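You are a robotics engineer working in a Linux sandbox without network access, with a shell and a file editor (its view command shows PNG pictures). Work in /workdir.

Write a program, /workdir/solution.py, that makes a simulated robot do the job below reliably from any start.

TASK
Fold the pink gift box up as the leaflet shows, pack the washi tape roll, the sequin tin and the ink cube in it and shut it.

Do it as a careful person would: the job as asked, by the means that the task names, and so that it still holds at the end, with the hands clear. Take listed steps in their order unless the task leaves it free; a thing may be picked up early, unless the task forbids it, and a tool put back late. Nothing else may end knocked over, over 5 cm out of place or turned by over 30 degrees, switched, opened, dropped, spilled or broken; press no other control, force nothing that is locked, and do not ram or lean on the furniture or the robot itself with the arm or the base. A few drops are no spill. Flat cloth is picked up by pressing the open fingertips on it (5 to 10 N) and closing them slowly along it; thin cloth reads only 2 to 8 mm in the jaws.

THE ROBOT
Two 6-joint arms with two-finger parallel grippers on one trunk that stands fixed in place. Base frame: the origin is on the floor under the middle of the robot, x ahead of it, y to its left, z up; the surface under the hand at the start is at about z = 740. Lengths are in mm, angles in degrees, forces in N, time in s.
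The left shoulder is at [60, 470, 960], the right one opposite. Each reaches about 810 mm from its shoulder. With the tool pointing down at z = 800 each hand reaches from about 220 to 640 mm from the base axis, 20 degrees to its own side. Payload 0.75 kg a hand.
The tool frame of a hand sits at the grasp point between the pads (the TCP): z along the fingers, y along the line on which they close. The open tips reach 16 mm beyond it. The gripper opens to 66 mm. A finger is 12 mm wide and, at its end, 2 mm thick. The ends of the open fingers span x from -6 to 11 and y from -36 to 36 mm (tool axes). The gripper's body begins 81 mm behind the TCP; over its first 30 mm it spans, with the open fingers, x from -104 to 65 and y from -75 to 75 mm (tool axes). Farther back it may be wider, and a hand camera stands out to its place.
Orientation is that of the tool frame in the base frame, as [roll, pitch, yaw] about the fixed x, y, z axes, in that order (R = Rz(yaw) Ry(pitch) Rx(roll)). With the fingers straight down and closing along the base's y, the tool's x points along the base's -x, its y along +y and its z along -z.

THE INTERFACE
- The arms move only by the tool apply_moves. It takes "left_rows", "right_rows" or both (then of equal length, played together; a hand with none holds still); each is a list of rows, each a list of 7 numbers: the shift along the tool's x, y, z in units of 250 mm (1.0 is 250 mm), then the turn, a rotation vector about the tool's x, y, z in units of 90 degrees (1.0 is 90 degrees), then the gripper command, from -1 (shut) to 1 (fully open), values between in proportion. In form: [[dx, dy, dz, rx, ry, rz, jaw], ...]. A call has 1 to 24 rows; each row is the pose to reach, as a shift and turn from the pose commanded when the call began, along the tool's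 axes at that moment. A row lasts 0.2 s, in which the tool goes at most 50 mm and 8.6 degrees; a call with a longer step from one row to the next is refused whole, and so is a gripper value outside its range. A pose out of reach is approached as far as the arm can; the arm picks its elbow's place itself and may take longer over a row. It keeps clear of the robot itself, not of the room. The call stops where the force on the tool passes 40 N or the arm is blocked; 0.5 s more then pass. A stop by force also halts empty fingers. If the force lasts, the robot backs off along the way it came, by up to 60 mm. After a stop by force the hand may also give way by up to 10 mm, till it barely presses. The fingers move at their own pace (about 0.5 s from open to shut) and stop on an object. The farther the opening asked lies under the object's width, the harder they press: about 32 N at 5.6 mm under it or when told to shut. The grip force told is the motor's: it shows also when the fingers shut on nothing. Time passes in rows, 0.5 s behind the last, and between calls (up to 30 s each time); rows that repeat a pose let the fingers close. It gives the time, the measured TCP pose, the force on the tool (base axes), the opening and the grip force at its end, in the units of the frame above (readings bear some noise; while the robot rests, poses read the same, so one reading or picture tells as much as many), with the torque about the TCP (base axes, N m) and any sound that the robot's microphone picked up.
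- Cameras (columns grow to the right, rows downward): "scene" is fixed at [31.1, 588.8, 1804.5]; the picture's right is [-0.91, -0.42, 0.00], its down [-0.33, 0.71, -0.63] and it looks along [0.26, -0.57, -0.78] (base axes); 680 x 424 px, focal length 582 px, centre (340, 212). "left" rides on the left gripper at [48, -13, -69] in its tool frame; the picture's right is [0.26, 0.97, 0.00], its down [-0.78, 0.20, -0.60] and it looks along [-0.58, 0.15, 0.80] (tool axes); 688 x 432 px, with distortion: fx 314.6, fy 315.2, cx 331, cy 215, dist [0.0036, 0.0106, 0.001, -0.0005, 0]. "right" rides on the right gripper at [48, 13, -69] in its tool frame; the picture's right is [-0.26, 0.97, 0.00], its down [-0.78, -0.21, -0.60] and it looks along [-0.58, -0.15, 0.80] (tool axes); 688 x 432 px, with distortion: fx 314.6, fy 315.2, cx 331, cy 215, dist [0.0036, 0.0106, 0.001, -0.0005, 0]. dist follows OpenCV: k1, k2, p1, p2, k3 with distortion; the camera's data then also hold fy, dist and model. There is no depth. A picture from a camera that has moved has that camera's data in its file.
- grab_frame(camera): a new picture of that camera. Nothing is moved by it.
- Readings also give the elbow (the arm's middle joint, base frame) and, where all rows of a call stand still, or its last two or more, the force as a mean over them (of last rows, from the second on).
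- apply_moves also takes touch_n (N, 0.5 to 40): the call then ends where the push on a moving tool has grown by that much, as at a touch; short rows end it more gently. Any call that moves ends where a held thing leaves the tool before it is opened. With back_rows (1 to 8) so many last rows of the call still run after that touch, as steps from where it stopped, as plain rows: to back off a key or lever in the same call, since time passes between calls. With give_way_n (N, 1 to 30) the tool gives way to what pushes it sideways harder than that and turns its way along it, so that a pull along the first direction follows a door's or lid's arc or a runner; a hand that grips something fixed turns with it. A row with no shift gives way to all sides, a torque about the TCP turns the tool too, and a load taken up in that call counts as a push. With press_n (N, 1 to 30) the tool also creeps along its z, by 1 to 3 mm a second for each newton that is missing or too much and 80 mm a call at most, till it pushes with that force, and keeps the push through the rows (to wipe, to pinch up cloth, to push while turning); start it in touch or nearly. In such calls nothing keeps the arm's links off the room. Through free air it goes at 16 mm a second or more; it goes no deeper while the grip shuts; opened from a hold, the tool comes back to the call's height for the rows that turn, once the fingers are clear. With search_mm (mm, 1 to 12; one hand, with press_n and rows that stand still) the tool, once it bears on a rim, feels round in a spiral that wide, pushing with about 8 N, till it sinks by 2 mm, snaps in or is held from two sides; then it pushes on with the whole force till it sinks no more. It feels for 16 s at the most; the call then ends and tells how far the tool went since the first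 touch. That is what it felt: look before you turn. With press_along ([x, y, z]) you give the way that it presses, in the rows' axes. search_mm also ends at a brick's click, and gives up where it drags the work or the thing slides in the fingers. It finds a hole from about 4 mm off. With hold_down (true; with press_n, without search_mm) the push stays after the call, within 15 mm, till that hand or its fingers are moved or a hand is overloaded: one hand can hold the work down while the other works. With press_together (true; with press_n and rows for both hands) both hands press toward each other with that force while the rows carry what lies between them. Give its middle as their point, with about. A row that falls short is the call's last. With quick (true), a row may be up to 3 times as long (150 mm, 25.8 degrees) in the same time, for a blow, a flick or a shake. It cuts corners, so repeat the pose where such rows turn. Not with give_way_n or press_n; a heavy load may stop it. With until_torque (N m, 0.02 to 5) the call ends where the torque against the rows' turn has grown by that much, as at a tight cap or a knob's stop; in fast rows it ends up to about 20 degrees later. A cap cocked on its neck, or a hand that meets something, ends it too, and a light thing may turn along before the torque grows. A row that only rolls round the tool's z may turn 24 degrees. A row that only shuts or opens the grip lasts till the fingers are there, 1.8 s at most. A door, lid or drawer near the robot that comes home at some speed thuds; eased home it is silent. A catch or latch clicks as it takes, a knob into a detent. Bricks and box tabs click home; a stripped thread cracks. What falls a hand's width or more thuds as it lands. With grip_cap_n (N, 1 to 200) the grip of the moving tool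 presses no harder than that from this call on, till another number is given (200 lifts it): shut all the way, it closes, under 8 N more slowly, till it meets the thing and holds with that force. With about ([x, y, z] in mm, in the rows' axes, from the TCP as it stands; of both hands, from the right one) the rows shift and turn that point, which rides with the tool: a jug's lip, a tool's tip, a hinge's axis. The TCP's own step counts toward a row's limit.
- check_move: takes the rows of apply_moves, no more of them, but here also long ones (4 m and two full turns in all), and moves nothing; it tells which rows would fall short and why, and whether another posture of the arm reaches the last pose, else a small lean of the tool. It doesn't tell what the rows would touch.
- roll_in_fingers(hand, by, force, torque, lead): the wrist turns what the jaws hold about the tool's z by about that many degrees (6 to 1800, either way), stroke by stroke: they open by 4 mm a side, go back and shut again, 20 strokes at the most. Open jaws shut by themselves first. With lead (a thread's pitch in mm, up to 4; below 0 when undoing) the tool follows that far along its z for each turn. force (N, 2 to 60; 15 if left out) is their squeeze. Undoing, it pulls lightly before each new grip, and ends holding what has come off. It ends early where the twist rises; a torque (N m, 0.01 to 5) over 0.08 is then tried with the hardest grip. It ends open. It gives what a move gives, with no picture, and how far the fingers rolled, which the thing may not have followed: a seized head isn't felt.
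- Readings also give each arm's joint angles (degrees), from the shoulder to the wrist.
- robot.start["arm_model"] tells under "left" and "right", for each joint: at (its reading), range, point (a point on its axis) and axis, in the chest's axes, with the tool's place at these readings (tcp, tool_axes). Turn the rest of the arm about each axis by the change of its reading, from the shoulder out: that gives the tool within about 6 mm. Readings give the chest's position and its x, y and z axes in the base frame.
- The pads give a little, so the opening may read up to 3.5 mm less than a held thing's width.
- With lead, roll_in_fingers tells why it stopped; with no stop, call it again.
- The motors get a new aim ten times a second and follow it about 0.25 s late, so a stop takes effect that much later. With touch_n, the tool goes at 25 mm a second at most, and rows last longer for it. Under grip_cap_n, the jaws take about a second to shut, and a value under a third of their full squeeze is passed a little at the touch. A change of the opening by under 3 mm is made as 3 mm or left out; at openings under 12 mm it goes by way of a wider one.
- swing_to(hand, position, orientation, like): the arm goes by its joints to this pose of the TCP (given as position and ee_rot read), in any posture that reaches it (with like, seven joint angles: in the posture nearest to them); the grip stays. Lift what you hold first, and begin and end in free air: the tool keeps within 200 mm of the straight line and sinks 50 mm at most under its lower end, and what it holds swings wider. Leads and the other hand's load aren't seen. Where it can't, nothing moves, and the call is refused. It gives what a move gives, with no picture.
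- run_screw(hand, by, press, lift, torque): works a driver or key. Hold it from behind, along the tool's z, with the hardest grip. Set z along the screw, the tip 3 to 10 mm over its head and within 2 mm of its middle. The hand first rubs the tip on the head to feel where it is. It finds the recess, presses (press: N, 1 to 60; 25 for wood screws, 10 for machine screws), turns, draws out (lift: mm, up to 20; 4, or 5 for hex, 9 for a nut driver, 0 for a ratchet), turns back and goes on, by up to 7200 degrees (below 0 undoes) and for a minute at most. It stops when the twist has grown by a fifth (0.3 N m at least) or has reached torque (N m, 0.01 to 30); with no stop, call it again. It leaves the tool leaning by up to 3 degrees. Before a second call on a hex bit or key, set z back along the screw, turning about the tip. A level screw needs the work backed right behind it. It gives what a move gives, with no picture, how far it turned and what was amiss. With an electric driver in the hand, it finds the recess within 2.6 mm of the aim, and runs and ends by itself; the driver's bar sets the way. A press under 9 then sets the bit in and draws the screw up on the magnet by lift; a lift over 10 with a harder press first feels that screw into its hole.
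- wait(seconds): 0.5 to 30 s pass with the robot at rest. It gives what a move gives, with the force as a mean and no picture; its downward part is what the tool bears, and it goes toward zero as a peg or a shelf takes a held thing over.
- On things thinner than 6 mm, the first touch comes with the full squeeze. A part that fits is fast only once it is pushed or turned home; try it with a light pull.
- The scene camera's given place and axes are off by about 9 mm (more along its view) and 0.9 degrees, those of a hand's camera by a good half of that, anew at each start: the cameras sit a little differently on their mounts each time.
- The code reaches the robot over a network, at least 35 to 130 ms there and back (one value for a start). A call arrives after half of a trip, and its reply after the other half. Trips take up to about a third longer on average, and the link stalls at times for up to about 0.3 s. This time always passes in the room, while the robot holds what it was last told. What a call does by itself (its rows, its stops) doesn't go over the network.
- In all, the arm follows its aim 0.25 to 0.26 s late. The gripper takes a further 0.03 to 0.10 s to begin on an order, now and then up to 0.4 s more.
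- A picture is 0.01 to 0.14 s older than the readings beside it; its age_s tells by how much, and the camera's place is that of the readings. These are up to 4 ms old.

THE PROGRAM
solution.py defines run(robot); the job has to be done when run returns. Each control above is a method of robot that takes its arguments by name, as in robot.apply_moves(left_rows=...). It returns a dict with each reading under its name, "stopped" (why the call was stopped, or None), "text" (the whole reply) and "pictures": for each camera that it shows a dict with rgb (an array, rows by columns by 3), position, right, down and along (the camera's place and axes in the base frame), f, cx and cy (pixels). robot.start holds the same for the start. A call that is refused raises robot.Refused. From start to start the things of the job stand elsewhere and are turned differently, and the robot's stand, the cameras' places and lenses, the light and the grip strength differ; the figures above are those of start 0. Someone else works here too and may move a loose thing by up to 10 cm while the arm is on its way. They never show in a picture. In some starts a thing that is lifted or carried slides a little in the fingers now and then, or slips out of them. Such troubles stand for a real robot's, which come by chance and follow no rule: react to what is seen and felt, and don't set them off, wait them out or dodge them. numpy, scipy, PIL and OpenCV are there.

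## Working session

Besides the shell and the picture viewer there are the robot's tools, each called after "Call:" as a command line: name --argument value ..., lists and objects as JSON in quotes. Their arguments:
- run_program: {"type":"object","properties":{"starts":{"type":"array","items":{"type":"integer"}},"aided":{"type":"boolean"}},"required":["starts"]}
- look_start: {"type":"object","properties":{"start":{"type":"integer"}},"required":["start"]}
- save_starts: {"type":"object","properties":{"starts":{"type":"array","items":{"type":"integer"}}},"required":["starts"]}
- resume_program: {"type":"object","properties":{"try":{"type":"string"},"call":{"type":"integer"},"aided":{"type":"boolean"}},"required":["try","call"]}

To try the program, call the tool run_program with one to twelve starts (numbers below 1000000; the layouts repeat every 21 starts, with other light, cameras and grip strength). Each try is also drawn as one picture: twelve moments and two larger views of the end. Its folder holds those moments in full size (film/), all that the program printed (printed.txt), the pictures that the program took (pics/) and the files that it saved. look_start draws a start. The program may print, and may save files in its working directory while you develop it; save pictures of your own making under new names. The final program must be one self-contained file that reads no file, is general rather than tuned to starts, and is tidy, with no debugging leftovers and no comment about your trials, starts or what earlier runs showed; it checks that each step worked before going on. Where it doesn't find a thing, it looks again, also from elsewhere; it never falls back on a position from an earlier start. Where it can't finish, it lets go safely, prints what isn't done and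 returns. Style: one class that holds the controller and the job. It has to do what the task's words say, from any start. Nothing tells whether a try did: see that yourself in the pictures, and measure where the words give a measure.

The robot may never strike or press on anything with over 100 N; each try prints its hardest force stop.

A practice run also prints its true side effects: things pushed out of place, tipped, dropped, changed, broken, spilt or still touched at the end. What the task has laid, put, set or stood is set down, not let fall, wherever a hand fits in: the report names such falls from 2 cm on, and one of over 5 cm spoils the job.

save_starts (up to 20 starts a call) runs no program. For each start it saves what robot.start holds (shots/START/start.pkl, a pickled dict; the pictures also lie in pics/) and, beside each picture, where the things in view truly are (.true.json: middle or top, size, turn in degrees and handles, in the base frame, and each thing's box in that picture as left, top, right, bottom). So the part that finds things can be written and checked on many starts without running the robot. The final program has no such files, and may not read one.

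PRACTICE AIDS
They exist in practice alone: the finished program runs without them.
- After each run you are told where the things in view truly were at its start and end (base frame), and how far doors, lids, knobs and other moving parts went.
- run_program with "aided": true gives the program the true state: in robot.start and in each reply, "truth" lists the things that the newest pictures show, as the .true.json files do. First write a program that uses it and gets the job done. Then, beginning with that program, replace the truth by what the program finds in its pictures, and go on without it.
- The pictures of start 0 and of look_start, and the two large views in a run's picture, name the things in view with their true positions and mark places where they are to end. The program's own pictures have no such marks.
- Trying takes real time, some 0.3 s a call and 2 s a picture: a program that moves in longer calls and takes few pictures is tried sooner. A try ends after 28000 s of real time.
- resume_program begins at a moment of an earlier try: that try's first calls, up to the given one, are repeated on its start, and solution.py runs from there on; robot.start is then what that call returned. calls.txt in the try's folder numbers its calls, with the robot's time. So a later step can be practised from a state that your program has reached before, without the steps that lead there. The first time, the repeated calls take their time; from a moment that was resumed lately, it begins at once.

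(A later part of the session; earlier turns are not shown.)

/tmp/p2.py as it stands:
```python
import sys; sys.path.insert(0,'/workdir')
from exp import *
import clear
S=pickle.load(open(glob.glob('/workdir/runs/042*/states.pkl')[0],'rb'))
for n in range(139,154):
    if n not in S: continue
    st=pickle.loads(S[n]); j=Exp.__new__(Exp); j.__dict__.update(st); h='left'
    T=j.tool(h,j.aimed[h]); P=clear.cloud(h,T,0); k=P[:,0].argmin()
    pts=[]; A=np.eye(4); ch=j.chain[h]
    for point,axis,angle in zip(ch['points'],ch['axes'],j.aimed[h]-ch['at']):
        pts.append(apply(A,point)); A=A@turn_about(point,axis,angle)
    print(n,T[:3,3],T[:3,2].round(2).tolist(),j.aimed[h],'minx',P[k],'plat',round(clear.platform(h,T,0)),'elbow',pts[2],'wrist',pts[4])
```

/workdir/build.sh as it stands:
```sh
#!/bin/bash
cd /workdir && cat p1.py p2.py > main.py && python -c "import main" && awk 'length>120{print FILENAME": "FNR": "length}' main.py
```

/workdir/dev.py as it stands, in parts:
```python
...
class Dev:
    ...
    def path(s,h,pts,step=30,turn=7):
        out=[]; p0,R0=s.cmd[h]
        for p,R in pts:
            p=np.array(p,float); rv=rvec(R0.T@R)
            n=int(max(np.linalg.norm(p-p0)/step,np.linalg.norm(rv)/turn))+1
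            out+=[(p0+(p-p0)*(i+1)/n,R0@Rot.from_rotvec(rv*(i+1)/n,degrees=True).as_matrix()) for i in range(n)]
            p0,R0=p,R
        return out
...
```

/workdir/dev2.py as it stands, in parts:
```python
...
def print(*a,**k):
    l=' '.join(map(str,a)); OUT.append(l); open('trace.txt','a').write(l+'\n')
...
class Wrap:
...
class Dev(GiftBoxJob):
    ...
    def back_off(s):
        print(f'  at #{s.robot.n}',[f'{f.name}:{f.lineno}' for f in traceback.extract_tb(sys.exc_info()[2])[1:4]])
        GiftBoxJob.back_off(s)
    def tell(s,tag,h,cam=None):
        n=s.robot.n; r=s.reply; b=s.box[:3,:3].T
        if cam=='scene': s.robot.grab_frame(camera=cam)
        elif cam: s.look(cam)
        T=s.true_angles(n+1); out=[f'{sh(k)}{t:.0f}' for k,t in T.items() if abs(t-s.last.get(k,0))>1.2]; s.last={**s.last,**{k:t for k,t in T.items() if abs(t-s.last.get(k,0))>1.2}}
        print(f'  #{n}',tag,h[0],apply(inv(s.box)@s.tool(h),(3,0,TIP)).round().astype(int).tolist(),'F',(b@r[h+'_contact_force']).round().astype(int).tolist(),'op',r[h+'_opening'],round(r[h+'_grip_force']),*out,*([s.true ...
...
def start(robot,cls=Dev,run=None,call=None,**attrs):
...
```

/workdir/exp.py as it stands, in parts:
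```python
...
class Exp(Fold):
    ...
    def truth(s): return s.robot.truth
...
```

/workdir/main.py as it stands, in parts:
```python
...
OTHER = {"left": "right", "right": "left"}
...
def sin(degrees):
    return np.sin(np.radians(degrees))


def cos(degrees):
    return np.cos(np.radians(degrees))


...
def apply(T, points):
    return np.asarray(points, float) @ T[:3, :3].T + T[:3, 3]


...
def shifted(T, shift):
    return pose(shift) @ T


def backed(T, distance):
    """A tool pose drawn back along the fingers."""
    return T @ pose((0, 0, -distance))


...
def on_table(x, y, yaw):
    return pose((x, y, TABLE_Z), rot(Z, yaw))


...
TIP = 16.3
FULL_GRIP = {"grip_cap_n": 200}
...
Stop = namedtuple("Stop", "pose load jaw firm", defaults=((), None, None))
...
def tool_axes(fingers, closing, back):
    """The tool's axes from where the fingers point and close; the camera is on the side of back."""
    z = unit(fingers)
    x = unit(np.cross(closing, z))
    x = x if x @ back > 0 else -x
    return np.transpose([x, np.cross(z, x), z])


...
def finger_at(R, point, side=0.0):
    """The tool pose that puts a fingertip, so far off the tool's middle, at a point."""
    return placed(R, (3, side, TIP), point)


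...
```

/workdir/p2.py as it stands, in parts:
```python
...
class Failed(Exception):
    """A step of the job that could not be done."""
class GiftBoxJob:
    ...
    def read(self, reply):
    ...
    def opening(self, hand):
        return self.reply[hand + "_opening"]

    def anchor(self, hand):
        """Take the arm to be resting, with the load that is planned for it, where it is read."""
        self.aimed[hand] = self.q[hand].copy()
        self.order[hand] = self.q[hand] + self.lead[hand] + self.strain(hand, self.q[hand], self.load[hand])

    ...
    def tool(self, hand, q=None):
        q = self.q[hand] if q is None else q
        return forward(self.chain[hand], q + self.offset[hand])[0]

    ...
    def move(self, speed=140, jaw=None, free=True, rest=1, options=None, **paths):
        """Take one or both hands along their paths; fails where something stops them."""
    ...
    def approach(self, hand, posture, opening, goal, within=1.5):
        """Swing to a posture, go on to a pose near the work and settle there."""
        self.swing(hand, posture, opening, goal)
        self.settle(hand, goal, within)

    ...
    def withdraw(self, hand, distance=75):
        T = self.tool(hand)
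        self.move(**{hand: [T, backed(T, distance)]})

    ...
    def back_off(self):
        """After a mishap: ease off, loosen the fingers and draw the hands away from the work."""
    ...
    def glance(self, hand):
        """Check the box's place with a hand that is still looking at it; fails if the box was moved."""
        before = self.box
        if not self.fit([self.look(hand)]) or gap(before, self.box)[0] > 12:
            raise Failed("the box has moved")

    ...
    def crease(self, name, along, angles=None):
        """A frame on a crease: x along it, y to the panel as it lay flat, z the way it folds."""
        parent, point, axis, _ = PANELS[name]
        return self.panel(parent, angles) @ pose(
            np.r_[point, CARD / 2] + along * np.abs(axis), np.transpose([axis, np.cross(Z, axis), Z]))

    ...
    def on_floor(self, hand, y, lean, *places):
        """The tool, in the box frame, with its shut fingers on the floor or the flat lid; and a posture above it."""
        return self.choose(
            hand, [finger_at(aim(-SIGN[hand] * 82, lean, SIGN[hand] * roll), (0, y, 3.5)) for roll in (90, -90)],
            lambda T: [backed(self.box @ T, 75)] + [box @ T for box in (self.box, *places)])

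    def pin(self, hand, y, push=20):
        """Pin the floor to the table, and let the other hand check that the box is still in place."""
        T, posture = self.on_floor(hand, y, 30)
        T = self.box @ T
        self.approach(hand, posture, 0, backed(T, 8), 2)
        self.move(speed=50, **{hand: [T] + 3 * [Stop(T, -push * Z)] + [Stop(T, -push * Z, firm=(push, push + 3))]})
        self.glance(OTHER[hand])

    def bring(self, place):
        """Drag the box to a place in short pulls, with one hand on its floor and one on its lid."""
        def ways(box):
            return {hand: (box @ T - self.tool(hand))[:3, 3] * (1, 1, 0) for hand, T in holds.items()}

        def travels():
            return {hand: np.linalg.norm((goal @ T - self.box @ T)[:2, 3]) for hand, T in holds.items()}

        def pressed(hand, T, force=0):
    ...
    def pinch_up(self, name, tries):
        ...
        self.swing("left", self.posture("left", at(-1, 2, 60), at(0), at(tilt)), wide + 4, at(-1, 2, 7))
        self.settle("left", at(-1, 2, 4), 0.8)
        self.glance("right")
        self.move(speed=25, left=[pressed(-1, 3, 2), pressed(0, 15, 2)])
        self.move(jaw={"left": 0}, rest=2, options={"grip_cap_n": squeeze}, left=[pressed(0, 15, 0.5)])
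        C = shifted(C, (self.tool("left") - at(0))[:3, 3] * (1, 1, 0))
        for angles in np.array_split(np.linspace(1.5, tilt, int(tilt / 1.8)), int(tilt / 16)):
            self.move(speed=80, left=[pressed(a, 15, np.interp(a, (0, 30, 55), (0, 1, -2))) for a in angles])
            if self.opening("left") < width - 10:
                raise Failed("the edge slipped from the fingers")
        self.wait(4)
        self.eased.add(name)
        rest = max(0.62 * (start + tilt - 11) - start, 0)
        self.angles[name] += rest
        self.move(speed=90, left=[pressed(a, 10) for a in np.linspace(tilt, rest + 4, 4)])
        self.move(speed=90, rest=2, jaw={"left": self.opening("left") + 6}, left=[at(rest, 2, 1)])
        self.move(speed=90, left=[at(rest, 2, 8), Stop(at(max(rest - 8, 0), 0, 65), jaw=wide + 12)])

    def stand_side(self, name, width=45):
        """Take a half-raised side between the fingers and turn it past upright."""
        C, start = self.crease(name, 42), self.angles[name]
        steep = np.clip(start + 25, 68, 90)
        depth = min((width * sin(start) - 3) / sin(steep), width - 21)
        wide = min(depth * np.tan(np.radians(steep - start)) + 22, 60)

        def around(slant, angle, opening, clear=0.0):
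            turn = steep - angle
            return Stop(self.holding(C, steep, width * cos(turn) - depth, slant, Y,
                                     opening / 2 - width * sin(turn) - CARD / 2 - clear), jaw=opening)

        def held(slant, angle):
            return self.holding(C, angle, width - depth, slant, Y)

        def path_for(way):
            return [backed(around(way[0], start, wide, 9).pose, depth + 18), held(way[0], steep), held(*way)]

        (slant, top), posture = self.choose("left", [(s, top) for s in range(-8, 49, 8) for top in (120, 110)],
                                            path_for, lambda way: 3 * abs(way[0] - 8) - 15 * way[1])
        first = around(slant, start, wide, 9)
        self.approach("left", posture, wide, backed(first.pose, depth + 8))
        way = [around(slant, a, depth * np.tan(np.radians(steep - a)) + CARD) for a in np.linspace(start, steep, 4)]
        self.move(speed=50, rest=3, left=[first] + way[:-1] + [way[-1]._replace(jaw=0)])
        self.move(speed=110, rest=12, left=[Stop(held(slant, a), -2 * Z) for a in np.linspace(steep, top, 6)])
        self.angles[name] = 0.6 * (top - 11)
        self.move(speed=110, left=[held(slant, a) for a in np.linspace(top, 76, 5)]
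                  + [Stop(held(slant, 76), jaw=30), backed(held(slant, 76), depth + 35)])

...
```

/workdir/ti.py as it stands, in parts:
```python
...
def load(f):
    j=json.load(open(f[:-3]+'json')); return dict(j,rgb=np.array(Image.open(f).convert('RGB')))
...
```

```bash
cd /workdir && python - <<'EOF'
s=open('p2.py').read()
old=s[s.index('    def pin(self, hand, y, push=20):'):s.index('    def bring(self, place):')]
new='''    def hold_down(self, hand, y, lean, push):
        T, posture = self.on_floor(hand, y, lean)
        T = self.box @ T
        self.approach(hand, posture, 0, backed(T, 8), 2)
        self.move(speed=50, **{hand: [T] + 3 * [Stop(T, -push * Z)] + [Stop(T, -push * Z, firm=(push, push + 3))]})

    def pin(self, hand, y, push=20):
        """Pin the floor to the table, and let the other hand check that the box is still in place."""
        self.hold_down(hand, y, 30, push)
        self.glance(OTHER[hand])

    def draw_out(self):
        """Draw the left fingers out of a crease, where a tip may have caught, while the right hand holds the box."""
        self.move(left=[self.tool("left")])
        self.hold_down("right", -58, 48, 22)
        self.withdraw("left", 50)
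        self.withdraw("right")

'''
s=s.replace(old,new)
s=s.replace('''            if self.opening("left") < width - 10:
                raise Failed("the edge slipped from the fingers")''','''            if self.opening("left") < width - 10:
                self.draw_out()
                raise Failed("the edge slipped from the fingers")''')
open('p2.py','w').write(s)
EOF
./build.sh
cat > solution.py <<'EOF'
import sys; sys.path.insert(0,'/workdir')
from dev2 import *
def run(robot):
    j=Dev(Wrap(robot)); j.gauge=np.zeros(3)
    j.box=on_table(428,47,10); j.angles.update({'near side':26,'far side':17}); j.jaw['left']=0
    j.load['left']=np.r_[0,0,-15.,0,0,0]; j.anchor('left')
    j.watch={'draw_out':'scene','hold_down':'scene','withdraw':'scene'}
    try:
        j.draw_out()
        j.back_off(); j.tell('end','left','scene')
    finally:
        builtins.print('\n'.join(OUT))
EOF
sed -i 's/def back_off(s):\n//' dev2.py; sed -i "s/traceback.extract_tb(sys.exc_info()\[2\])\[1:4\]/traceback.extract_tb(sys.exc_info()[2])[1:4]/" dev2.py
```

```text
(no output)
```

Call:
resume_program --try "087_start167" --call 148 --aided true

```text
start 167: the program ran to its end; ended at 310 s after 13 calls; force stops 0; side effects: gift box is still touched; gift box left side is still touched; picture: runs/091_start167/film.png
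truly, at the start (base frame, mm): pink gift box middle [379.0, 4.0, 741.0], turned -159.0 degrees; washi tape roll middle [325.0, -297.0, 750.0], turned -96.0 degrees; pink gift box inside top [380.0, 3.0, 743.0], turned -159.0 degrees; sequin tin middle [434.0, -357.0, 750.0], turned -90.0 degrees; ink cube middle [563.0, -288.0, 750.0], turned -114.0 degrees; stand post middle [574.0, -452.0, 835.0], turned -90.0 degrees; header sign middle [489.0, -487.0, 779.0], turned -90.0 degrees; price board middle [409.0, -487.0, 777.0], turned -90.0 degrees; stand post middle [574.0, -522.0, 835.0], turned -90.0 degrees; parts holder middle [492.0, -487.0, 752.0], turned -90.0 degrees; pink gift box right front ear middle [247.0, 58.0, 741.0], turned to -0.0 degrees (shut 90.0, open 0.0); pink gift box right side middle [282.0, -33.0, 741.0], turned to 0.0 degrees (shut 90.0, open 0.0); ball nut middle [329.0, -455.0, 752.0], turned -90.0 degrees; pink gift box front wall middle [346.0, 92.0, 741.0], turned to -0.0 degrees (shut 90.0, open 0.0); pink gift box lid flap middle [474.0, -246.0, 741.0], turned to 0.0 degrees (shut 90.0, open 0.0); pink gift box wall top middle [336.0, 117.0, 741.0], turned to -0.0 degrees (shut 90.0, open 0.0)
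truly, at the end (base frame, mm): pink gift box middle [348.0, 40.0, 836.0], turned -173.0 degrees; pink gift box inside top [348.0, 38.0, 837.0], turned -173.0 degrees; sequin tin middle [434.0, -357.0, 750.0], turned -90.0 degrees; ink cube middle [563.0, -288.0, 750.0], turned -114.0 degrees; pink gift box left side middle [446.0, 50.0, 868.0], turned to 13.1 degrees (shut 90.0, open 0.0); pink gift box left front ear middle [425.0, 136.0, 906.0], turned to 0.0 degrees (shut 90.0, open 0.0); pink gift box left lid wing middle [473.0, -122.0, 804.0], turned to 0.3 degrees (shut 90.0, open 0.0); pink gift box front wall middle [327.0, 124.0, 874.0], turned to -0.3 degrees (shut 90.0, open 0.0); pink gift box left back ear middle [465.0, -35.0, 832.0], turned to 5.9 degrees (shut 90.0, open 0.0); pink gift box wall top middle [322.0, 147.0, 884.0], turned to -0.0 degrees (shut 90.0, open 0.0); pink gift box lid middle [382.0, -130.0, 780.0], turned to 2.1 degrees (shut 90.0, open 0.0); pink gift box inner wall middle [317.0, 170.0, 894.0], turned to -0.0 degrees (shut 90.0, open 0.0); pink gift box back wall middle [367.0, -45.0, 801.0], turned to 8.9 degrees (shut 90.0, open 0.0); pink gift box lid flap middle [397.0, -211.0, 761.0], turned to 0.2 degrees (shut 90.0, open 0.0); pink gift box right side middle [247.0, 25.0, 816.0], turned to 20.1 degrees (shut 90.0, open 0.0); pink gift box right front ear middle [227.0, 112.0, 855.0], turned to 0.0 degrees (shut 90.0, open 0.0)
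truly, parts that move: pink gift box right front ear turns from 90 (shut) to 0 (open) degrees: -0 at the start, -0 to -0 on the way, 0 at the end; pink gift box right side turns from 90 (shut) to 0 (open) degrees: 0 at the start, 0 to 25.8 on the way, 20.1 at the end; pink gift box front wall turns from 90 (shut) to 0 (open) degrees: -0 at the start, -0.3 to -0 on the way, -0.3 at the end; pink gift box lid flap turns from 90 (shut) to 0 (open) degrees: 0 at the start, 0 to 0.2 on the way, 0.2 at the end; pink gift box wall top turns from 90 (shut) to 0 (open) degrees: -0 at the start, -0 to -0 on the way, -0 at the end; pink gift box left side turns from 90 (shut) to 0 (open) degrees: 16.6 at the start, 11.8 to 16.6 on the way, 13.1 at the end; pink gift box left front ear turns from 90 (shut) to 0 (open) degrees: 0 at the start, 0 to 0 on the way, 0 at the end; pink gift box inner wall turns from 90 (shut) to 0 (open) degrees: -0 at the start, -0 to -0 on the way, -0 at the end
  #1 draw_out:1094 l [85, 40, 5] F [0, 0, -4] op 0.0 4 fS17 nS26 [430.  46.   9.] 1
  #5 hold_down:1085 r [3, -57, 7] F [-2, -3, 24] op 0.0 23 BW4 fBE3 nBE3 [431.  46.   8.] 4
  #7 withdraw:913 l [65, 54, 42] F [9, -9, -13] op 0.0 4 BW22 fS12 fBE20 nS12 nBE20 [416.  50.  17.] 22
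  #9 withdraw:913 r [-10, -104, 60] F [6, 3, -4] op 0.0 23 BW11 LID3 fS13 fBE6 nBE7 nW2 [407.  35.  16.] 16
  at #10 []
  #12 end l [0, 41, 137] F [0, -1, -3] op 13.9 0 BW9 nS20 [348.  40.   7.] 29
```

```bash
cd /workdir && cat > solution.py <<'EOF'
import sys; sys.path.insert(0,'/workdir')
from dev2 import *
def run(robot):
    j=Dev(Wrap(robot)); j.gauge=np.zeros(3)
    j.box=on_table(428,47,10); j.angles.update({'near side':26,'far side':17}); j.jaw['left']=0
    j.load['left']=np.r_[0,0,-15.,0,0,0]; j.anchor('left')
    def tell(tag):
        j.tell(tag,'left','right'); t=j.robot.truth['pink gift box']; print('     z',t['centre'][2])
    try:
        T=j.tool('left'); tip=apply(T,(3,0,TIP)); B=j.box[:3,:3]
        def at(tilt,lean,up=0,side=0):
            span=B@np.array([cos(tilt),0,sin(tilt)]); down=B@np.array([sin(tilt),0,-cos(tilt)])
            R=tool_axes(down*cos(lean)-B[:,1]*sin(lean),span,B[:,1])
            return finger_at(R,tip+up*Z,-side*np.sign(R[:,1]@span))
        j.move(speed=60,options=FULL_GRIP,left=[Stop(T,-6*Z),Stop(at(48,6,0,7),-6*Z,14)]); tell('open')
        for tilt,lean in ((30,12),(15,20),(0,25),(-8,30),(-16,30)):
            j.move(speed=60,left=[Stop(at(tilt,lean,0,7),-8*Z)]); tell(f'tilt {tilt}')
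        j.move(speed=60,left=[at(-16,30,2,7),at(-16,30,35,7)]); tell('lift')
    finally:
        builtins.print('\n'.join(OUT))
EOF
```

```text
(no output)
```

Call:
resume_program --try "087_start167" --call 148 --aided true

```text
start 167: the program ran to its end; ended at 302 s after 14 calls; force stops 0; side effects: none; picture: runs/092_start167/film.png
truly, at the start (base frame, mm): pink gift box middle [379.0, 4.0, 741.0], turned -159.0 degrees; washi tape roll middle [325.0, -297.0, 750.0], turned -96.0 degrees; pink gift box inside top [380.0, 3.0, 743.0], turned -159.0 degrees; sequin tin middle [434.0, -357.0, 750.0], turned -90.0 degrees; ink cube middle [563.0, -288.0, 750.0], turned -114.0 degrees; stand post middle [574.0, -452.0, 835.0], turned -90.0 degrees; header sign middle [489.0, -487.0, 779.0], turned -90.0 degrees; price board middle [409.0, -487.0, 777.0], turned -90.0 degrees; stand post middle [574.0, -522.0, 835.0], turned -90.0 degrees; parts holder middle [492.0, -487.0, 752.0], turned -90.0 degrees; pink gift box right front ear middle [247.0, 58.0, 741.0], turned to -0.0 degrees (shut 90.0, open 0.0); pink gift box right side middle [282.0, -33.0, 741.0], turned to 0.0 degrees (shut 90.0, open 0.0); ball nut middle [329.0, -455.0, 752.0], turned -90.0 degrees; pink gift box front wall middle [346.0, 92.0, 741.0], turned to -0.0 degrees (shut 90.0, open 0.0); pink gift box lid flap middle [474.0, -246.0, 741.0], turned to 0.0 degrees (shut 90.0, open 0.0); pink gift box wall top middle [336.0, 117.0, 741.0], turned to -0.0 degrees (shut 90.0, open 0.0)
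truly, at the end (base frame, mm): pink gift box middle [419.0, 60.0, 742.0], turned -180.0 degrees; washi tape roll middle [325.0, -297.0, 750.0], turned -96.0 degrees; pink gift box inside top [419.0, 59.0, 743.0], turned -180.0 degrees; sequin tin middle [434.0, -357.0, 750.0], turned -90.0 degrees; ink cube middle [563.0, -288.0, 750.0], turned -114.0 degrees; pink gift box left side middle [522.0, 61.0, 747.0], turned to 12.8 degrees (shut 90.0, open 0.0); pink gift box left front ear middle [521.0, 158.0, 747.0], turned to 1.2 degrees (shut 90.0, open 0.0); pink gift box front wall middle [418.0, 155.0, 742.0], turned to 1.0 degrees (shut 90.0, open 0.0); pink gift box wall top middle [418.0, 180.0, 742.0], turned to 0.0 degrees (shut 90.0, open 0.0); pink gift box left back ear middle [523.0, -33.0, 747.0], turned to 0.2 degrees (shut 90.0, open 0.0); pink gift box inner wall middle [418.0, 206.0, 743.0], turned to 0.0 degrees (shut 90.0, open 0.0); pink gift box back wall middle [419.0, -34.0, 742.0], turned to -0.0 degrees (shut 90.0, open 0.0); pink gift box lid middle [420.0, -123.0, 741.0], turned to 0.0 degrees (shut 90.0, open 0.0); pink gift box left lid wing middle [514.0, -125.0, 742.0], turned to 0.6 degrees (shut 90.0, open 0.0); pink gift box right side middle [317.0, 60.0, 751.0], turned to 25.5 degrees (shut 90.0, open 0.0); pink gift box right front ear middle [316.0, 156.0, 751.0], turned to -0.2 degrees (shut 90.0, open 0.0)
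truly, parts that move: pink gift box right front ear turns from 90 (shut) to 0 (open) degrees: -0 at the start, -0.2 to -0 on the way, -0.2 at the end; pink gift box right side turns from 90 (shut) to 0 (open) degrees: 0 at the start, 0 to 25.8 on the way, 25.5 at the end; pink gift box front wall turns from 90 (shut) to 0 (open) degrees: -0 at the start, -0 to 4.3 on the way, 1 at the end; pink gift box lid flap turns from 90 (shut) to 0 (open) degrees: 0 at the start, 0 to 0.2 on the way, 0.2 at the end; pink gift box wall top turns from 90 (shut) to 0 (open) degrees: -0 at the start, -0 to 0.1 on the way, 0 at the end; pink gift box left side turns from 90 (shut) to 0 (open) degrees: 16.6 at the start, 7.4 to 16.7 on the way, 12.8 at the end; pink gift box left front ear turns from 90 (shut) to 0 (open) degrees: 0 at the start, 0 to 3.9 on the way, 1.2 at the end; pink gift box inner wall turns from 90 (shut) to 0 (open) degrees: -0 at the start, -0 to -0 on the way, 0 at the end
  #1 open l [87, 40, 9] F [1, -1, 1] op 13.9 0 BW-2 fS17 nS26 [428.  44.   9.] 4
     z 751.0
  #3 tilt 30 l [87, 39, 9] F [-2, 1, -1] op 13.7 0 FW4 fFE4 [427.  52.   6.] 18
     z 771.0
  #5 tilt 15 l [88, 39, 8] F [-6, 6, 8] op 13.9 0 FW1 BW0 fS14 fFE1 [417.  61.   1.] 0
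     z 742.0
  #7 tilt 0 l [90, 38, 8] F [-6, 5, 7] op 13.7 0 BW1 fS8 [418.  61.   1.] 4
     z 748.0
  #9 tilt -8 l [91, 37, 10] F [-7, 6, 10] op 13.4 0 [418.  61.   1.] 7
     z 752.0
  #11 tilt -16 l [92, 36, 11] F [-8, 7, 14] op 12.7 0 [418.  61.   1.] 7
     z 752.0
  #13 lift l [92, 35, 45] F [8, -7, -4] op 13.9 0 BW-0 fS13 [419.  60.   0.] 0
     z 742.0
```

```bash
cd /workdir && cp p2_087.py p2.py && python - <<'EOF'
s=open('p2.py').read()
s=s.replace('''            if self.opening("left") < width - 10:
                raise Failed("the edge slipped from the fingers")''','''            if self.opening("left") < width - 10:
                self.rock_free(at(0)[:3, :3])
                raise Failed("the edge slipped from the fingers")''')
s=s.replace('''    def stand_side(self, name, width=45):''','''    def rock_free(self, upright):
        """Part the left fingers and rock them upright on the card; that frees a tip that has caught in a crease."""
        T = self.tool("left")
        last = finger_at(upright, apply(T, (3, 0, TIP)))
        self.move(speed=60, options=FULL_GRIP, left=[
            Stop(T, -6 * Z), Stop(T, -6 * Z, 14), Stop(last, -8 * Z), last, shifted(last, 35 * Z)])

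    def stand_side(self, name, width=45):''')
open('p2.py','w').write(s)
EOF
./build.sh
cat > solution.py <<'EOF'
import sys; sys.path.insert(0,'/workdir')
from dev2 import *
def run(robot):
    j=Dev(Wrap(robot)); j.gauge=np.zeros(3)
    j.box=on_table(428,47,10); j.angles.update({'near side':26,'far side':17}); j.jaw['left']=0
    j.load['left']=np.r_[0,0,-15.,0,0,0]; j.anchor('left')
    B=j.box[:3,:3]
    try:
        j.rock_free(tool_axes(-Z*cos(20)-B[:,1]*sin(20),B[:,0],B[:,1]))
        j.tell('end','left','right'); print('     z',j.robot.truth['pink gift box']['centre'][2])
    finally:
        builtins.print('\n'.join(OUT))
EOF
```

```text
(no output)
```

Call:
resume_program --try "087_start167" --call 148 --aided true

```text
start 167: the program ran to its end; ended at 294 s after 2 calls; force stops 0; side effects: none; picture: runs/093_start167/film.png
truly, at the start (base frame, mm): pink gift box middle [379.0, 4.0, 741.0], turned -159.0 degrees; washi tape roll middle [325.0, -297.0, 750.0], turned -96.0 degrees; pink gift box inside top [380.0, 3.0, 743.0], turned -159.0 degrees; sequin tin middle [434.0, -357.0, 750.0], turned -90.0 degrees; ink cube middle [563.0, -288.0, 750.0], turned -114.0 degrees; stand post middle [574.0, -452.0, 835.0], turned -90.0 degrees; header sign middle [489.0, -487.0, 779.0], turned -90.0 degrees; price board middle [409.0, -487.0, 777.0], turned -90.0 degrees; stand post middle [574.0, -522.0, 835.0], turned -90.0 degrees; parts holder middle [492.0, -487.0, 752.0], turned -90.0 degrees; pink gift box right front ear middle [247.0, 58.0, 741.0], turned to -0.0 degrees (shut 90.0, open 0.0); pink gift box right side middle [282.0, -33.0, 741.0], turned to 0.0 degrees (shut 90.0, open 0.0); ball nut middle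 [329.0, -455.0, 752.0], turned -90.0 degrees; pink gift box front wall middle [346.0, 92.0, 741.0], turned to -0.0 degrees (shut 90.0, open 0.0); pink gift box lid flap middle [474.0, -246.0, 741.0], turned to 0.0 degrees (shut 90.0, open 0.0); pink gift box wall top middle [336.0, 117.0, 741.0], turned to -0.0 degrees (shut 90.0, open 0.0)
truly, at the end (base frame, mm): pink gift box middle [416.0, 55.0, 742.0], turned -176.0 degrees; washi tape roll middle [325.0, -297.0, 750.0], turned -96.0 degrees; pink gift box inside top [417.0, 53.0, 743.0], turned -176.0 degrees; sequin tin middle [434.0, -357.0, 750.0], turned -90.0 degrees; ink cube middle [563.0, -288.0, 750.0], turned -114.0 degrees; pink gift box left side middle [520.0, 63.0, 747.0], turned to 12.8 degrees (shut 90.0, open 0.0); pink gift box left front ear middle [512.0, 159.0, 746.0], turned to 0.0 degrees (shut 90.0, open 0.0); pink gift box front wall middle [409.0, 149.0, 742.0], turned to 0.6 degrees (shut 90.0, open 0.0); pink gift box wall top middle [407.0, 175.0, 742.0], turned to -0.0 degrees (shut 90.0, open 0.0); pink gift box left back ear middle [526.0, -31.0, 747.0], turned to 0.2 degrees (shut 90.0, open 0.0); pink gift box inner wall middle [406.0, 200.0, 742.0], turned to -0.0 degrees (shut 90.0, open 0.0); pink gift box back wall middle [423.0, -39.0, 742.0], turned to -0.0 degrees (shut 90.0, open 0.0); pink gift box lid middle [430.0, -128.0, 741.0], turned to 0.0 degrees (shut 90.0, open 0.0); pink gift box left lid wing middle [524.0, -124.0, 742.0], turned to 0.4 degrees (shut 90.0, open 0.0); pink gift box right side middle [315.0, 47.0, 751.0], turned to 25.6 degrees (shut 90.0, open 0.0); pink gift box right front ear middle [308.0, 144.0, 751.0], turned to -0.0 degrees (shut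 90.0, open 0.0)
truly, parts that move: pink gift box right front ear turns from 90 (shut) to 0 (open) degrees: -0 at the start, -0 to -0 on the way, -0 at the end; pink gift box right side turns from 90 (shut) to 0 (open) degrees: 0 at the start, 0 to 25.8 on the way, 25.6 at the end; pink gift box front wall turns from 90 (shut) to 0 (open) degrees: -0 at the start, -0 to 0.6 on the way, 0.6 at the end; pink gift box lid flap turns from 90 (shut) to 0 (open) degrees: 0 at the start, 0 to 0 on the way, 0 at the end; pink gift box wall top turns from 90 (shut) to 0 (open) degrees: -0 at the start, -0 to -0 on the way, -0 at the end; pink gift box left side turns from 90 (shut) to 0 (open) degrees: 16.6 at the start, 12.8 to 16.6 on the way, 12.8 at the end; pink gift box left front ear turns from 90 (shut) to 0 (open) degrees: 0 at the start, 0 to 0 on the way, 0 at the end; pink gift box inner wall turns from 90 (shut) to 0 (open) degrees: -0 at the start, -0 to -0 on the way, -0 at the end
  #1 end l [86, 35, 47] F [2, -2, -4] op 13.9 0 fS13 nS26 [416.  55.   4.] 0
     z 742.0
```

```bash
cd /workdir && cp main.py solution.py && cat > an11.py <<'EOF'
import pickle,glob,sys,numpy as np
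from collections import defaultdict
M=defaultdict(list)
for run in sys.argv[1:]:
  for d in sorted(glob.glob(f'runs/{run}_*')):
    try: C=pickle.load(open(d+'/calls.pkl','rb'))
    except Exception as e: continue
    for n,k,t,clock,o,a,st in C:
        fn=[f for f,l in st if f not in('work','take','<lambda>','move','wait')]
        if k!='apply_moves' or not fn: continue
        for h in ('left','right'):
            F=np.array(o[h+'_contact_force']); M[(fn[0],fn[1] if len(fn)>1 and fn[1]=='pin' else '',h)].append((np.linalg.norm(F),F,d.split('/')[-1],n,bool(o['stopped'])))
for k,v in sorted(M.items()):
    v.sort(key=lambda x:-x[0])
    if v[0][0]>26: print(k,len(v),'>30:',sum(x[0]>30 for x in v),[(round(x[0]),x[1].round().astype(int).tolist(),x[2][:3]+x[2][9:],x[3]) for x in v[:4]])
EOF
python an11.py 079 080 081
```

```text
Traceback (most recent call last):
  File "/workdir/an11.py", line 8, in <module>
    for n,k,t,clock,o,a,st in C:
        ^^^^^^^^^^^^^^^^^^
ValueError: not enough values to unpack (expected 7, got 5)
```

```bash
cd /workdir && sed -i 's/    for n,k,t,clock,o,a,st in C:/    if len(C[0])<7: continue\n    for n,k,t,clock,o,a,st in C:/' an11.py && python an11.py 079 080 081
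```

```text
('bring', '', 'left') 467 >30: 4 [(36, [-15, 17, 29], '08131', 275), (33, [-11, 15, 27], '08128', 194), (30, [-11, 13, 25], '08135', 84), (30, [-10, 10, 26], '08127', 251)]
('bring', '', 'right') 467 >30: 2 [(32, [-14, -12, 26], '08133', 247), (30, [-10, -11, 26], '08123', 275), (30, [-12, -10, 25], '08128', 272), (29, [-11, -10, 25], '08122', 180)]
('pinch_up', '', 'left') 1021 >30: 14 [(35, [-12, 12, 30], '08133', 67), (35, [-12, 12, 30], '08124', 71), (34, [-13, 11, 30], '08131', 71), (34, [-12, 11, 30], '08127', 73)]
('press_side', '', 'left') 283 >30: 17 [(35, [-17, 6, 30], '08124', 199), (34, [-17, 7, 28], '08135', 244), (34, [-17, 5, 29], '08122', 209), (34, [-15, 5, 30], '08131', 214)]
('roll_front', '', 'left') 247 >30: 0 [(30, [7, -12, 26], '08130', 488), (29, [8, -13, 25], '08129', 407), (28, [4, -9, 26], '08131', 448), (27, [5, -12, 24], '08127', 400)]
('roll_front', '', 'right') 247 >30: 0 [(27, [-1, 5, 26], '08129', 405), (27, [0, 6, 26], '08130', 488), (26, [1, 6, 26], '08130', 486), (26, [-1, 4, 26], '08129', 403)]
('shut_lid', '', 'right') 490 >30: 0 [(27, [-10, -17, 18], '08130', 794), (16, [-7, -11, 10], '08130', 792), (11, [-2, -4, 10], '08130', 796), (11, [-4, -8, 5], '08129', 654)]
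('slide_to', '', 'left') 263 >30: 0 [(27, [-10, 8, 24], '08131', 500), (25, [-6, 7, 24], '08123', 611), (25, [-4, 5, 24], '08125', 531), (25, [-4, 8, 23], '08129', 536)]
```

```bash
cd /workdir && cat > an12.py <<'EOF'
import pickle,glob,sys,numpy as np
d,n0=sys.argv[1],int(sys.argv[2])
C=pickle.load(open(f'runs/{d}/calls.pkl','rb'))
for n,k,t,clock,o,a,st in C:
    fn=[f for f,l in st]
    if abs(n-n0)<int(sys.argv[3]) and k=='apply_moves' and (len(sys.argv)<5 or sys.argv[4] in fn):
        print(n,clock,[f'{f}:{l}' for f,l in st if f not in('work','take','<lambda>','move')][:2],*[f"{h[0]} {np.round(o[h+'_position']).astype(int).tolist()} F{np.round(o[h+'_contact_force']).astype(int).tolist()} op{o[h+'_opening']:.0f}" for h in ('left','right')],o['stopped'] or '')
EOF
python an12.py 081_start31 275 8 bring; python an12.py 081_start33 247 8 bring;  python an12.py 081_start28 194 8 bring; grep -h "move the box" runs/081_start3[13]/trace.txt runs/081_start28/trace.txt| cut -c1-120
```

```text
272 563.1 ['bring:1084', 'swing:882'] l [421, 82, 825] F[-5, 4, 1] op0 r [376, -81, 924] F[2, 1, -1] op66 
273 566.9 ['bring:1084', 'swing:882'] l [422, 82, 825] F[-4, 6, 1] op0 r [447, -172, 832] F[1, 1, 2] op0 
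274 568.3 ['bring:1086'] l [420, 62, 762] F[-5, 5, 3] op0 r [449, -150, 769] F[-4, -3, 3] op0 
275 570.6 ['bring:1087'] l [419, 63, 754] F[-15, 17, 29] op0 r [449, -153, 759] F[-6, -7, 24] op0 
276 571.9 ['bring:1096'] l [406, 67, 754] F[10, -8, 15] op0 r [432, -155, 759] F[10, 6, 13] op0 
277 573.1 ['bring:1096'] l [396, 69, 754] F[10, -7, 14] op0 r [421, -156, 759] F[8, 4, 13] op0 
278 574.4 ['bring:1096'] l [388, 70, 754] F[9, -5, 15] op0 r [414, -156, 759] F[9, 3, 11] op0 
279 577.9 ['bring:1106'] l [385, 98, 824] F[6, -5, -3] op0 r [414, -182, 835] F[5, 4, -2] op0 
244 500.9 ['bring:1084', 'swing:882'] l [427, 80, 830] F[-4, 4, 1] op0 r [442, -100, 916] F[-5, -4, -2] op66 
245 505.6 ['bring:1084', 'swing:882'] l [428, 80, 831] F[-3, 3, 1] op0 r [446, -172, 831] F[7, 4, -3] op0 
246 506.9 ['bring:1086'] l [432, 61, 767] F[-5, 5, 3] op0 r [445, -149, 766] F[-6, -3, 2] op0 
247 509.1 ['bring:1087'] l [432, 63, 758] F[-9, 12, 26] op0 r [443, -152, 756] F[-14, -12, 26] op0 
248 510.6 ['bring:1096'] l [416, 65, 759] F[8, -6, 14] op0 r [428, -154, 757] F[11, 8, 14] op0 
249 512.0 ['bring:1096'] l [404, 66, 759] F[9, -5, 15] op0 r [415, -156, 757] F[12, 6, 13] op0 
250 515.4 ['bring:1106'] l [398, 90, 832] F[6, -7, -2] op0 r [415, -182, 832] F[6, 4, -4] op0 
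191 382.2 ['bring:1084', 'swing:882'] l [396, 85, 825] F[-3, 4, 1] op0 r [348, -70, 924] F[2, 4, -1] op66 
192 385.6 ['bring:1084', 'swing:882'] l [396, 85, 825] F[-3, 3, 1] op0 r [412, -168, 826] F[0, 0, 2] op0 
193 387.0 ['bring:1086'] l [399, 63, 765] F[-3, 3, 3] op0 r [416, -148, 762] F[-4, -3, 2] op0 
194 389.2 ['bring:1087'] l [398, 65, 756] F[-11, 15, 27] op0 r [415, -149, 757] F[-7, -9, 22] op0 
195 390.4 ['bring:1096'] l [408, 62, 756] F[-8, 6, 16] op0 r [428, -150, 757] F[-9, -2, 15] op0 
196 391.6 ['bring:1096'] l [417, 60, 756] F[-8, 6, 18] op0 r [441, -151, 757] F[-10, -6, 16] op0 
197 392.5 ['bring:1096'] l [420, 61, 756] F[-8, 4, 17] op0 r [446, -151, 757] F[-10, -6, 16] op0 
198 395.8 ['bring:1106'] l [413, 88, 828] F[5, -4, -4] op0 r [445, -174, 836] F[6, 4, -4] op0 
#45 t96 move the box to lift the near side (from 28): [416  44   5] 
#128 t253 move the box to lift the far side (from 116): [416  43   6] 
#191 t389 move the box to stand the near side up (from 178): [425  48   6] 
#283 t588 move the box to fold the far front ear in (from 271): [406  48   4] 
#39 t84 move the box to lift the near side (from 28): [414  49   5] 
#126 t245 move the box to stand the far side up (from 115): [409  50   2] 
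#172 t342 move the box to stand the near side up (from 161): [424  49   4] 
#254 t524 move the box to fold the far front ear in (from 243): [405  48   5] 
#44 t92 move the box to lift the near side (from 28): [437  48  -2] 
#60 t123 move the box to lift the near side (from 44): [429  42   1] 
#91 t179 move the box to lift the near side (from 79): [421  49   3] 
#140 t271 move the box to lift the far side (from 128): [418  49   4] 
#202 t405 move the box to stand the near side up (from 190): [428  49   5] 
#280 t579 move the box to fold the far front ear in (from 268): [406  49   4] 
```

```bash
cd /workdir && cat > solution.py <<'EOF'
import sys; sys.path.insert(0,'/workdir')
from dev2 import *
def run(robot):
    start(robot,watch={'bring':None},until=('move the box to lift the near side',),most=5,limit=2100)
EOF
```

```text
(no output)
```

Call:
run_program --starts '[164,37]' --aided true

```text
start 164: the program ran to its end; ended at 93 s after 45 calls; force stops 0; side effects: none; picture: runs/094_start164/film.png
truly, at the start (base frame, mm): pink gift box middle [395.0, 48.0, 741.0], turned 166.0 degrees; washi tape roll middle [338.0, -304.0, 750.0], turned -98.0 degrees; pink gift box inside top [395.0, 46.0, 743.0], turned 166.0 degrees; sequin tin middle [417.0, -310.0, 750.0], turned -56.0 degrees; ink cube middle [501.0, -283.0, 750.0], turned -69.0 degrees; pink gift box right back ear middle [272.0, -18.0, 741.0], turned to 0.0 degrees (shut 90.0, open 0.0); pink gift box right side middle [294.0, 73.0, 741.0], turned to 0.0 degrees (shut 90.0, open 0.0); stand post middle [574.0, -452.0, 835.0], turned -90.0 degrees; pink gift box back wall middle [372.0, -44.0, 741.0], turned to -0.0 degrees (shut 90.0, open 0.0); pink gift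 box right lid wing middle [259.0, -110.0, 741.0], turned to 0.0 degrees (shut 90.0, open 0.0); header sign middle [489.0, -487.0, 779.0], turned -90.0 degrees; price board middle [409.0, -487.0, 777.0], turned -90.0 degrees; pink gift box lid middle [351.0, -130.0, 741.0], turned to 0.0 degrees (shut 90.0, open 0.0); stand post middle [574.0, -522.0, 835.0], turned -90.0 degrees; pink gift box right front ear middle [318.0, 167.0, 741.0], turned to -0.0 degrees (shut 90.0, open 0.0); parts holder middle [492.0, -487.0, 752.0], turned -90.0 degrees
truly, at the end (base frame, mm): pink gift box middle [416.0, 48.0, 742.0], turned 177.0 degrees; washi tape roll middle [338.0, -304.0, 750.0], turned -98.0 degrees; pink gift box inside top [416.0, 46.0, 743.0], turned 177.0 degrees; sequin tin middle [417.0, -310.0, 750.0], turned -56.0 degrees; ink cube middle [501.0, -283.0, 750.0], turned -69.0 degrees; pink gift box right front ear middle [318.0, 151.0, 742.0], turned to 0.0 degrees (shut 90.0, open 0.0); pink gift box back wall middle [410.0, -46.0, 742.0], turned to -0.0 degrees (shut 90.0, open 0.0); pink gift box lid middle [405.0, -135.0, 741.0], turned to 0.0 degrees (shut 90.0, open 0.0); pink gift box left lid wing middle [498.0, -144.0, 742.0], turned to 0.4 degrees (shut 90.0, open 0.0); pink gift box wall top middle [423.0, 168.0, 742.0], turned to -0.0 degrees (shut 90.0, open 0.0); pink gift box left back ear middle [514.0, -52.0, 742.0], turned to 0.2 degrees (shut 90.0, open 0.0); pink gift box front wall middle [421.0, 142.0, 742.0], turned to 0.0 degrees (shut 90.0, open 0.0); pink gift box inner wall middle [425.0, 193.0, 742.0], turned to -0.0 degrees (shut 90.0, open 0.0); pink gift box right side middle [312.0, 54.0, 742.0], turned to 0.1 degrees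 (shut 90.0, open 0.0); pink gift box right lid wing middle [311.0, -132.0, 742.0], turned to 0.3 degrees (shut 90.0, open 0.0); pink gift box lid flap middle [400.0, -219.0, 742.0], turned to 0.3 degrees (shut 90.0, open 0.0)
truly, parts that move: pink gift box right back ear turns from 90 (shut) to 0 (open) degrees: 0 at the start, 0 to 0.3 on the way, 0.3 at the end; pink gift box right side turns from 90 (shut) to 0 (open) degrees: 0 at the start, 0 to 0.1 on the way, 0.1 at the end; pink gift box back wall turns from 90 (shut) to 0 (open) degrees: -0 at the start, -0 to -0 on the way, -0 at the end; pink gift box right lid wing turns from 90 (shut) to 0 (open) degrees: 0 at the start, 0 to 0.3 on the way, 0.3 at the end; pink gift box lid turns from 90 (shut) to 0 (open) degrees: 0 at the start, 0 to 0 on the way, 0 at the end; pink gift box right front ear turns from 90 (shut) to 0 (open) degrees: -0 at the start, -0 to -0 on the way, 0 at the end; pink gift box lid flap turns from 90 (shut) to 0 (open) degrees: 0 at the start, 0 to 0.3 on the way, 0.3 at the end; pink gift box left lid wing turns from 90 (shut) to 0 (open) degrees: 0 at the start, 0 to 0.4 on the way, 0.4 at the end
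real 128s cpu 10s ['#24 cal True [397.1  46.4 -13.7] gauge [ 2.1 -1.6  0.3] offs [-0.9  0.  -0.   1.8  0.2  0.1] [ 0.9  0.1  0.1 -', '#45 t93 move the box to lift the near side (from 28): [418  46  -3]  nBE-4(0)']

start 37: the program ran to its end; ended at 119 s after 58 calls; force stops 0; side effects: none; picture: runs/094_start37/film.png
truly, at the start (base frame, mm): pink gift box middle [406.0, 41.0, 741.0], turned -179.0 degrees; washi tape roll middle [349.0, -305.0, 750.0], turned -110.0 degrees; pink gift box inside top [406.0, 39.0, 743.0], turned -179.0 degrees; sequin tin middle [474.0, -301.0, 750.0], turned -55.0 degrees; ink cube middle [422.0, -376.0, 750.0], turned -82.0 degrees; stand post middle [574.0, -452.0, 835.0], turned -90.0 degrees; pink gift box right side middle [302.0, 39.0, 741.0], turned to 0.0 degrees (shut 90.0, open 0.0); pink gift box right back ear middle [303.0, -54.0, 741.0], turned to 0.0 degrees (shut 90.0, open 0.0); pink gift box back wall middle [407.0, -53.0, 741.0], turned to -0.0 degrees (shut 90.0, open 0.0); header sign middle [489.0, -487.0, 779.0], turned -90.0 degrees; pink gift box right front ear middle [301.0, 136.0, 741.0], turned to -0.0 degrees (shut 90.0, open 0.0); pink gift box front wall middle [405.0, 135.0, 741.0], turned to -0.0 degrees (shut 90.0, open 0.0); stand post middle [574.0, -522.0, 835.0], turned -90.0 degrees; price board middle [409.0, -487.0, 777.0], turned -90.0 degrees; pink gift box wall top middle [404.0, 161.0, 741.0], turned to -0.0 degrees (shut 90.0, open 0.0); pink gift box left side middle [510.0, 42.0, 741.0], turned to 0.0 degrees (shut 90.0, open 0.0)
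truly, at the end (base frame, mm): pink gift box middle [415.0, 47.0, 741.0], turned -175.0 degrees; washi tape roll middle [349.0, -305.0, 750.0], turned -110.0 degrees; pink gift box inside top [415.0, 45.0, 743.0], turned -175.0 degrees; sequin tin middle [474.0, -301.0, 750.0], turned -55.0 degrees; ink cube middle [422.0, -376.0, 750.0], turned -82.0 degrees; pink gift box lid middle [431.0, -136.0, 742.0], turned to -0.0 degrees (shut 90.0, open 0.0); pink gift box back wall middle [423.0, -47.0, 742.0], turned to 0.0 degrees (shut 90.0, open 0.0); pink gift box right front ear middle [302.0, 134.0, 742.0], turned to 0.0 degrees (shut 90.0, open 0.0); pink gift box wall top middle [404.0, 166.0, 742.0], turned to 0.0 degrees (shut 90.0, open 0.0); pink gift box inner wall middle [402.0, 192.0, 742.0], turned to 0.0 degrees (shut 90.0, open 0.0); pink gift box front wall middle [406.0, 141.0, 742.0], turned to 0.1 degrees (shut 90.0, open 0.0); pink gift box left lid wing middle [525.0, -130.0, 742.0], turned to 0.1 degrees (shut 90.0, open 0.0); pink gift box right lid wing middle [337.0, -147.0, 742.0], turned to 0.2 degrees (shut 90.0, open 0.0); pink gift box left back ear middle [526.0, -37.0, 742.0], turned to 0.5 degrees (shut 90.0, open 0.0); pink gift box right back ear middle [319.0, -56.0, 742.0], turned to 0.1 degrees (shut 90.0, open 0.0); pink gift box lid flap middle [438.0, -220.0, 742.0], turned to 0.3 degrees (shut 90.0, open 0.0)
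truly, parts that move: pink gift box right side turns from 90 (shut) to 0 (open) degrees: 0 at the start, 0 to 0.2 on the way, 0.1 at the end; pink gift box right back ear turns from 90 (shut) to 0 (open) degrees: 0 at the start, 0 to 0.1 on the way, 0.1 at the end; pink gift box back wall turns from 90 (shut) to 0 (open) degrees: -0 at the start, -0 to -0 on the way, 0 at the end; pink gift box right front ear turns from 90 (shut) to 0 (open) degrees: -0 at the start, -0 to -0 on the way, 0 at the end; pink gift box front wall turns from 90 (shut) to 0 (open) degrees: -0 at the start, -0 to 0.1 on the way, 0.1 at the end; pink gift box wall top turns from 90 (shut) to 0 (open) degrees: -0 at the start, -0 to -0 on the way, 0 at the end; pink gift box left side turns from 90 (shut) to 0 (open) degrees: 0 at the start, 0 to 0.1 on the way, 0.1 at the end; pink gift box lid flap turns from 90 (shut) to 0 (open) degrees: 0 at the start, 0 to 0.3 on the way, 0.3 at the end
real 157s cpu 11s ['#46 t90 lift the near side (from 28): [391  49   2]  nS0(0)', '#58 t119 move the box to lift the near side (from 46): [415  49   5]  IN4(0)']
```

```bash
cd /workdir && for s in 164 37; do cut -c1-200 runs/094_start$s/trace.txt; done
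```

```text
#24 cal True [397.1  46.4 -13.7] gauge [ 2.1 -1.6  0.3] offs [-0.9  0.  -0.   1.8  0.2  0.1] [ 0.9  0.1  0.1 -3.1 -1.1  0.7] 6s
  #31 bring:1105 l [2, 2, 13] F [-5, 3, 2] op 0.0 26
  #31 bring:1105 r [2, -192, 12] F [-2, -4, 3] op 0.0 26
  #32 bring:1106 l [0, 4, 2] F [-2, 3, 20] op 0.0 26
  #32 bring:1106 r [-1, -195, 2] F [-2, -8, 19] op 0.0 25
  #33 bring:1115 l [1, 6, 2] F [2, -4, 12] op 0.0 26
  #33 bring:1115 r [4, -193, 2] F [-9, -7, 17] op 0.0 26
  #34 bring:1115 l [6, 7, 2] F [-6, 3, 7] op 0.0 26
  #34 bring:1115 r [10, -192, 2] F [-7, -5, 13] op 0.0 26
  #35 bring:1115 l [5, 5, 2] F [-6, 6, 11] op 0.0 26
  #35 bring:1115 r [8, -194, 2] F [-11, -7, 17] op 0.0 26
  #36 bring:1115 l [2, 4, 2] F [-5, 6, 12] op 0.0 25
  #36 bring:1115 r [8, -193, 2] F [-11, -5, 14] op 0.0 26
  #37 bring:1115 l [-1, 5, 2] F [10, -5, 10] op 0.0 26
  #37 bring:1115 r [7, -192, 2] F [-11, -3, 15] op 0.0 25
  #38 bring:1115 l [-1, 3, 2] F [8, -5, 10] op 0.0 26
  #38 bring:1115 r [9, -192, 2] F [-12, -2, 17] op 0.0 26
  #39 bring:1115 l [0, 3, 2] F [5, -2, 14] op 0.0 26
  #39 bring:1115 r [9, -193, 2] F [-11, -2, 15] op 0.0 26
  #40 bring:1115 l [3, -3, 2] F [-4, 7, 10] op 0.0 25
  #40 bring:1115 r [15, -201, 2] F [-9, 1, 15] op 0.0 26
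  #41 bring:1125 l [-5, 33, 76] F [5, -6, -4] op 0.0 26
  #41 bring:1125 r [-8, -220, 78] F [7, 4, -4] op 0.0 26
#45 t93 move the box to lift the near side (from 28): [418  46  -3]  nBE-4(0)
#24 cal True [407.1  42.1   0.5] gauge [ 1.1  1.1 -0.5] offs [-1.1 -0.7  0.8  3.1 -0.8 -4.6] [-0.8 -0.6  0.2  3.4 -0.3  2.1] 6s
Trying to lift the near side: the edge slipped from the fingers.
  at #40 ['<lambda>:1706', 'pinch_up:1167']
#46 t90 lift the near side (from 28): [391  49   2]  nS0(0)
  #49 bring:1105 l [-1, 4, 12] F [-4, 5, 3] op 0.0 26
  #49 bring:1105 r [0, -193, 10] F [-5, -4, 3] op 0.0 26
  #50 bring:1106 l [-2, 5, 4] F [-10, 16, 27] op 0.0 26
  #50 bring:1106 r [-2, -194, 4] F [-10, -11, 25] op 0.0 26
  #51 bring:1115 l [7, 4, 5] F [-6, 5, 14] op 0.0 26
  #51 bring:1115 r [10, -195, 5] F [-11, -5, 16] op 0.0 25
  #52 bring:1115 l [7, 4, 5] F [-7, 5, 15] op 0.0 26
  #52 bring:1115 r [10, -195, 5] F [-12, -4, 18] op 0.0 25
  #53 bring:1115 l [6, 4, 4] F [-9, 7, 17] op 0.0 26
  #53 bring:1115 r [9, -195, 5] F [-12, -4, 18] op 0.0 25
  #54 bring:1125 l [-6, 34, 78] F [4, -5, -4] op 0.0 26
  #54 bring:1125 r [-5, -222, 81] F [6, 4, -4] op 0.0 25
#58 t119 move the box to lift the near side (from 46): [415  49   5]  IN4(0)
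```

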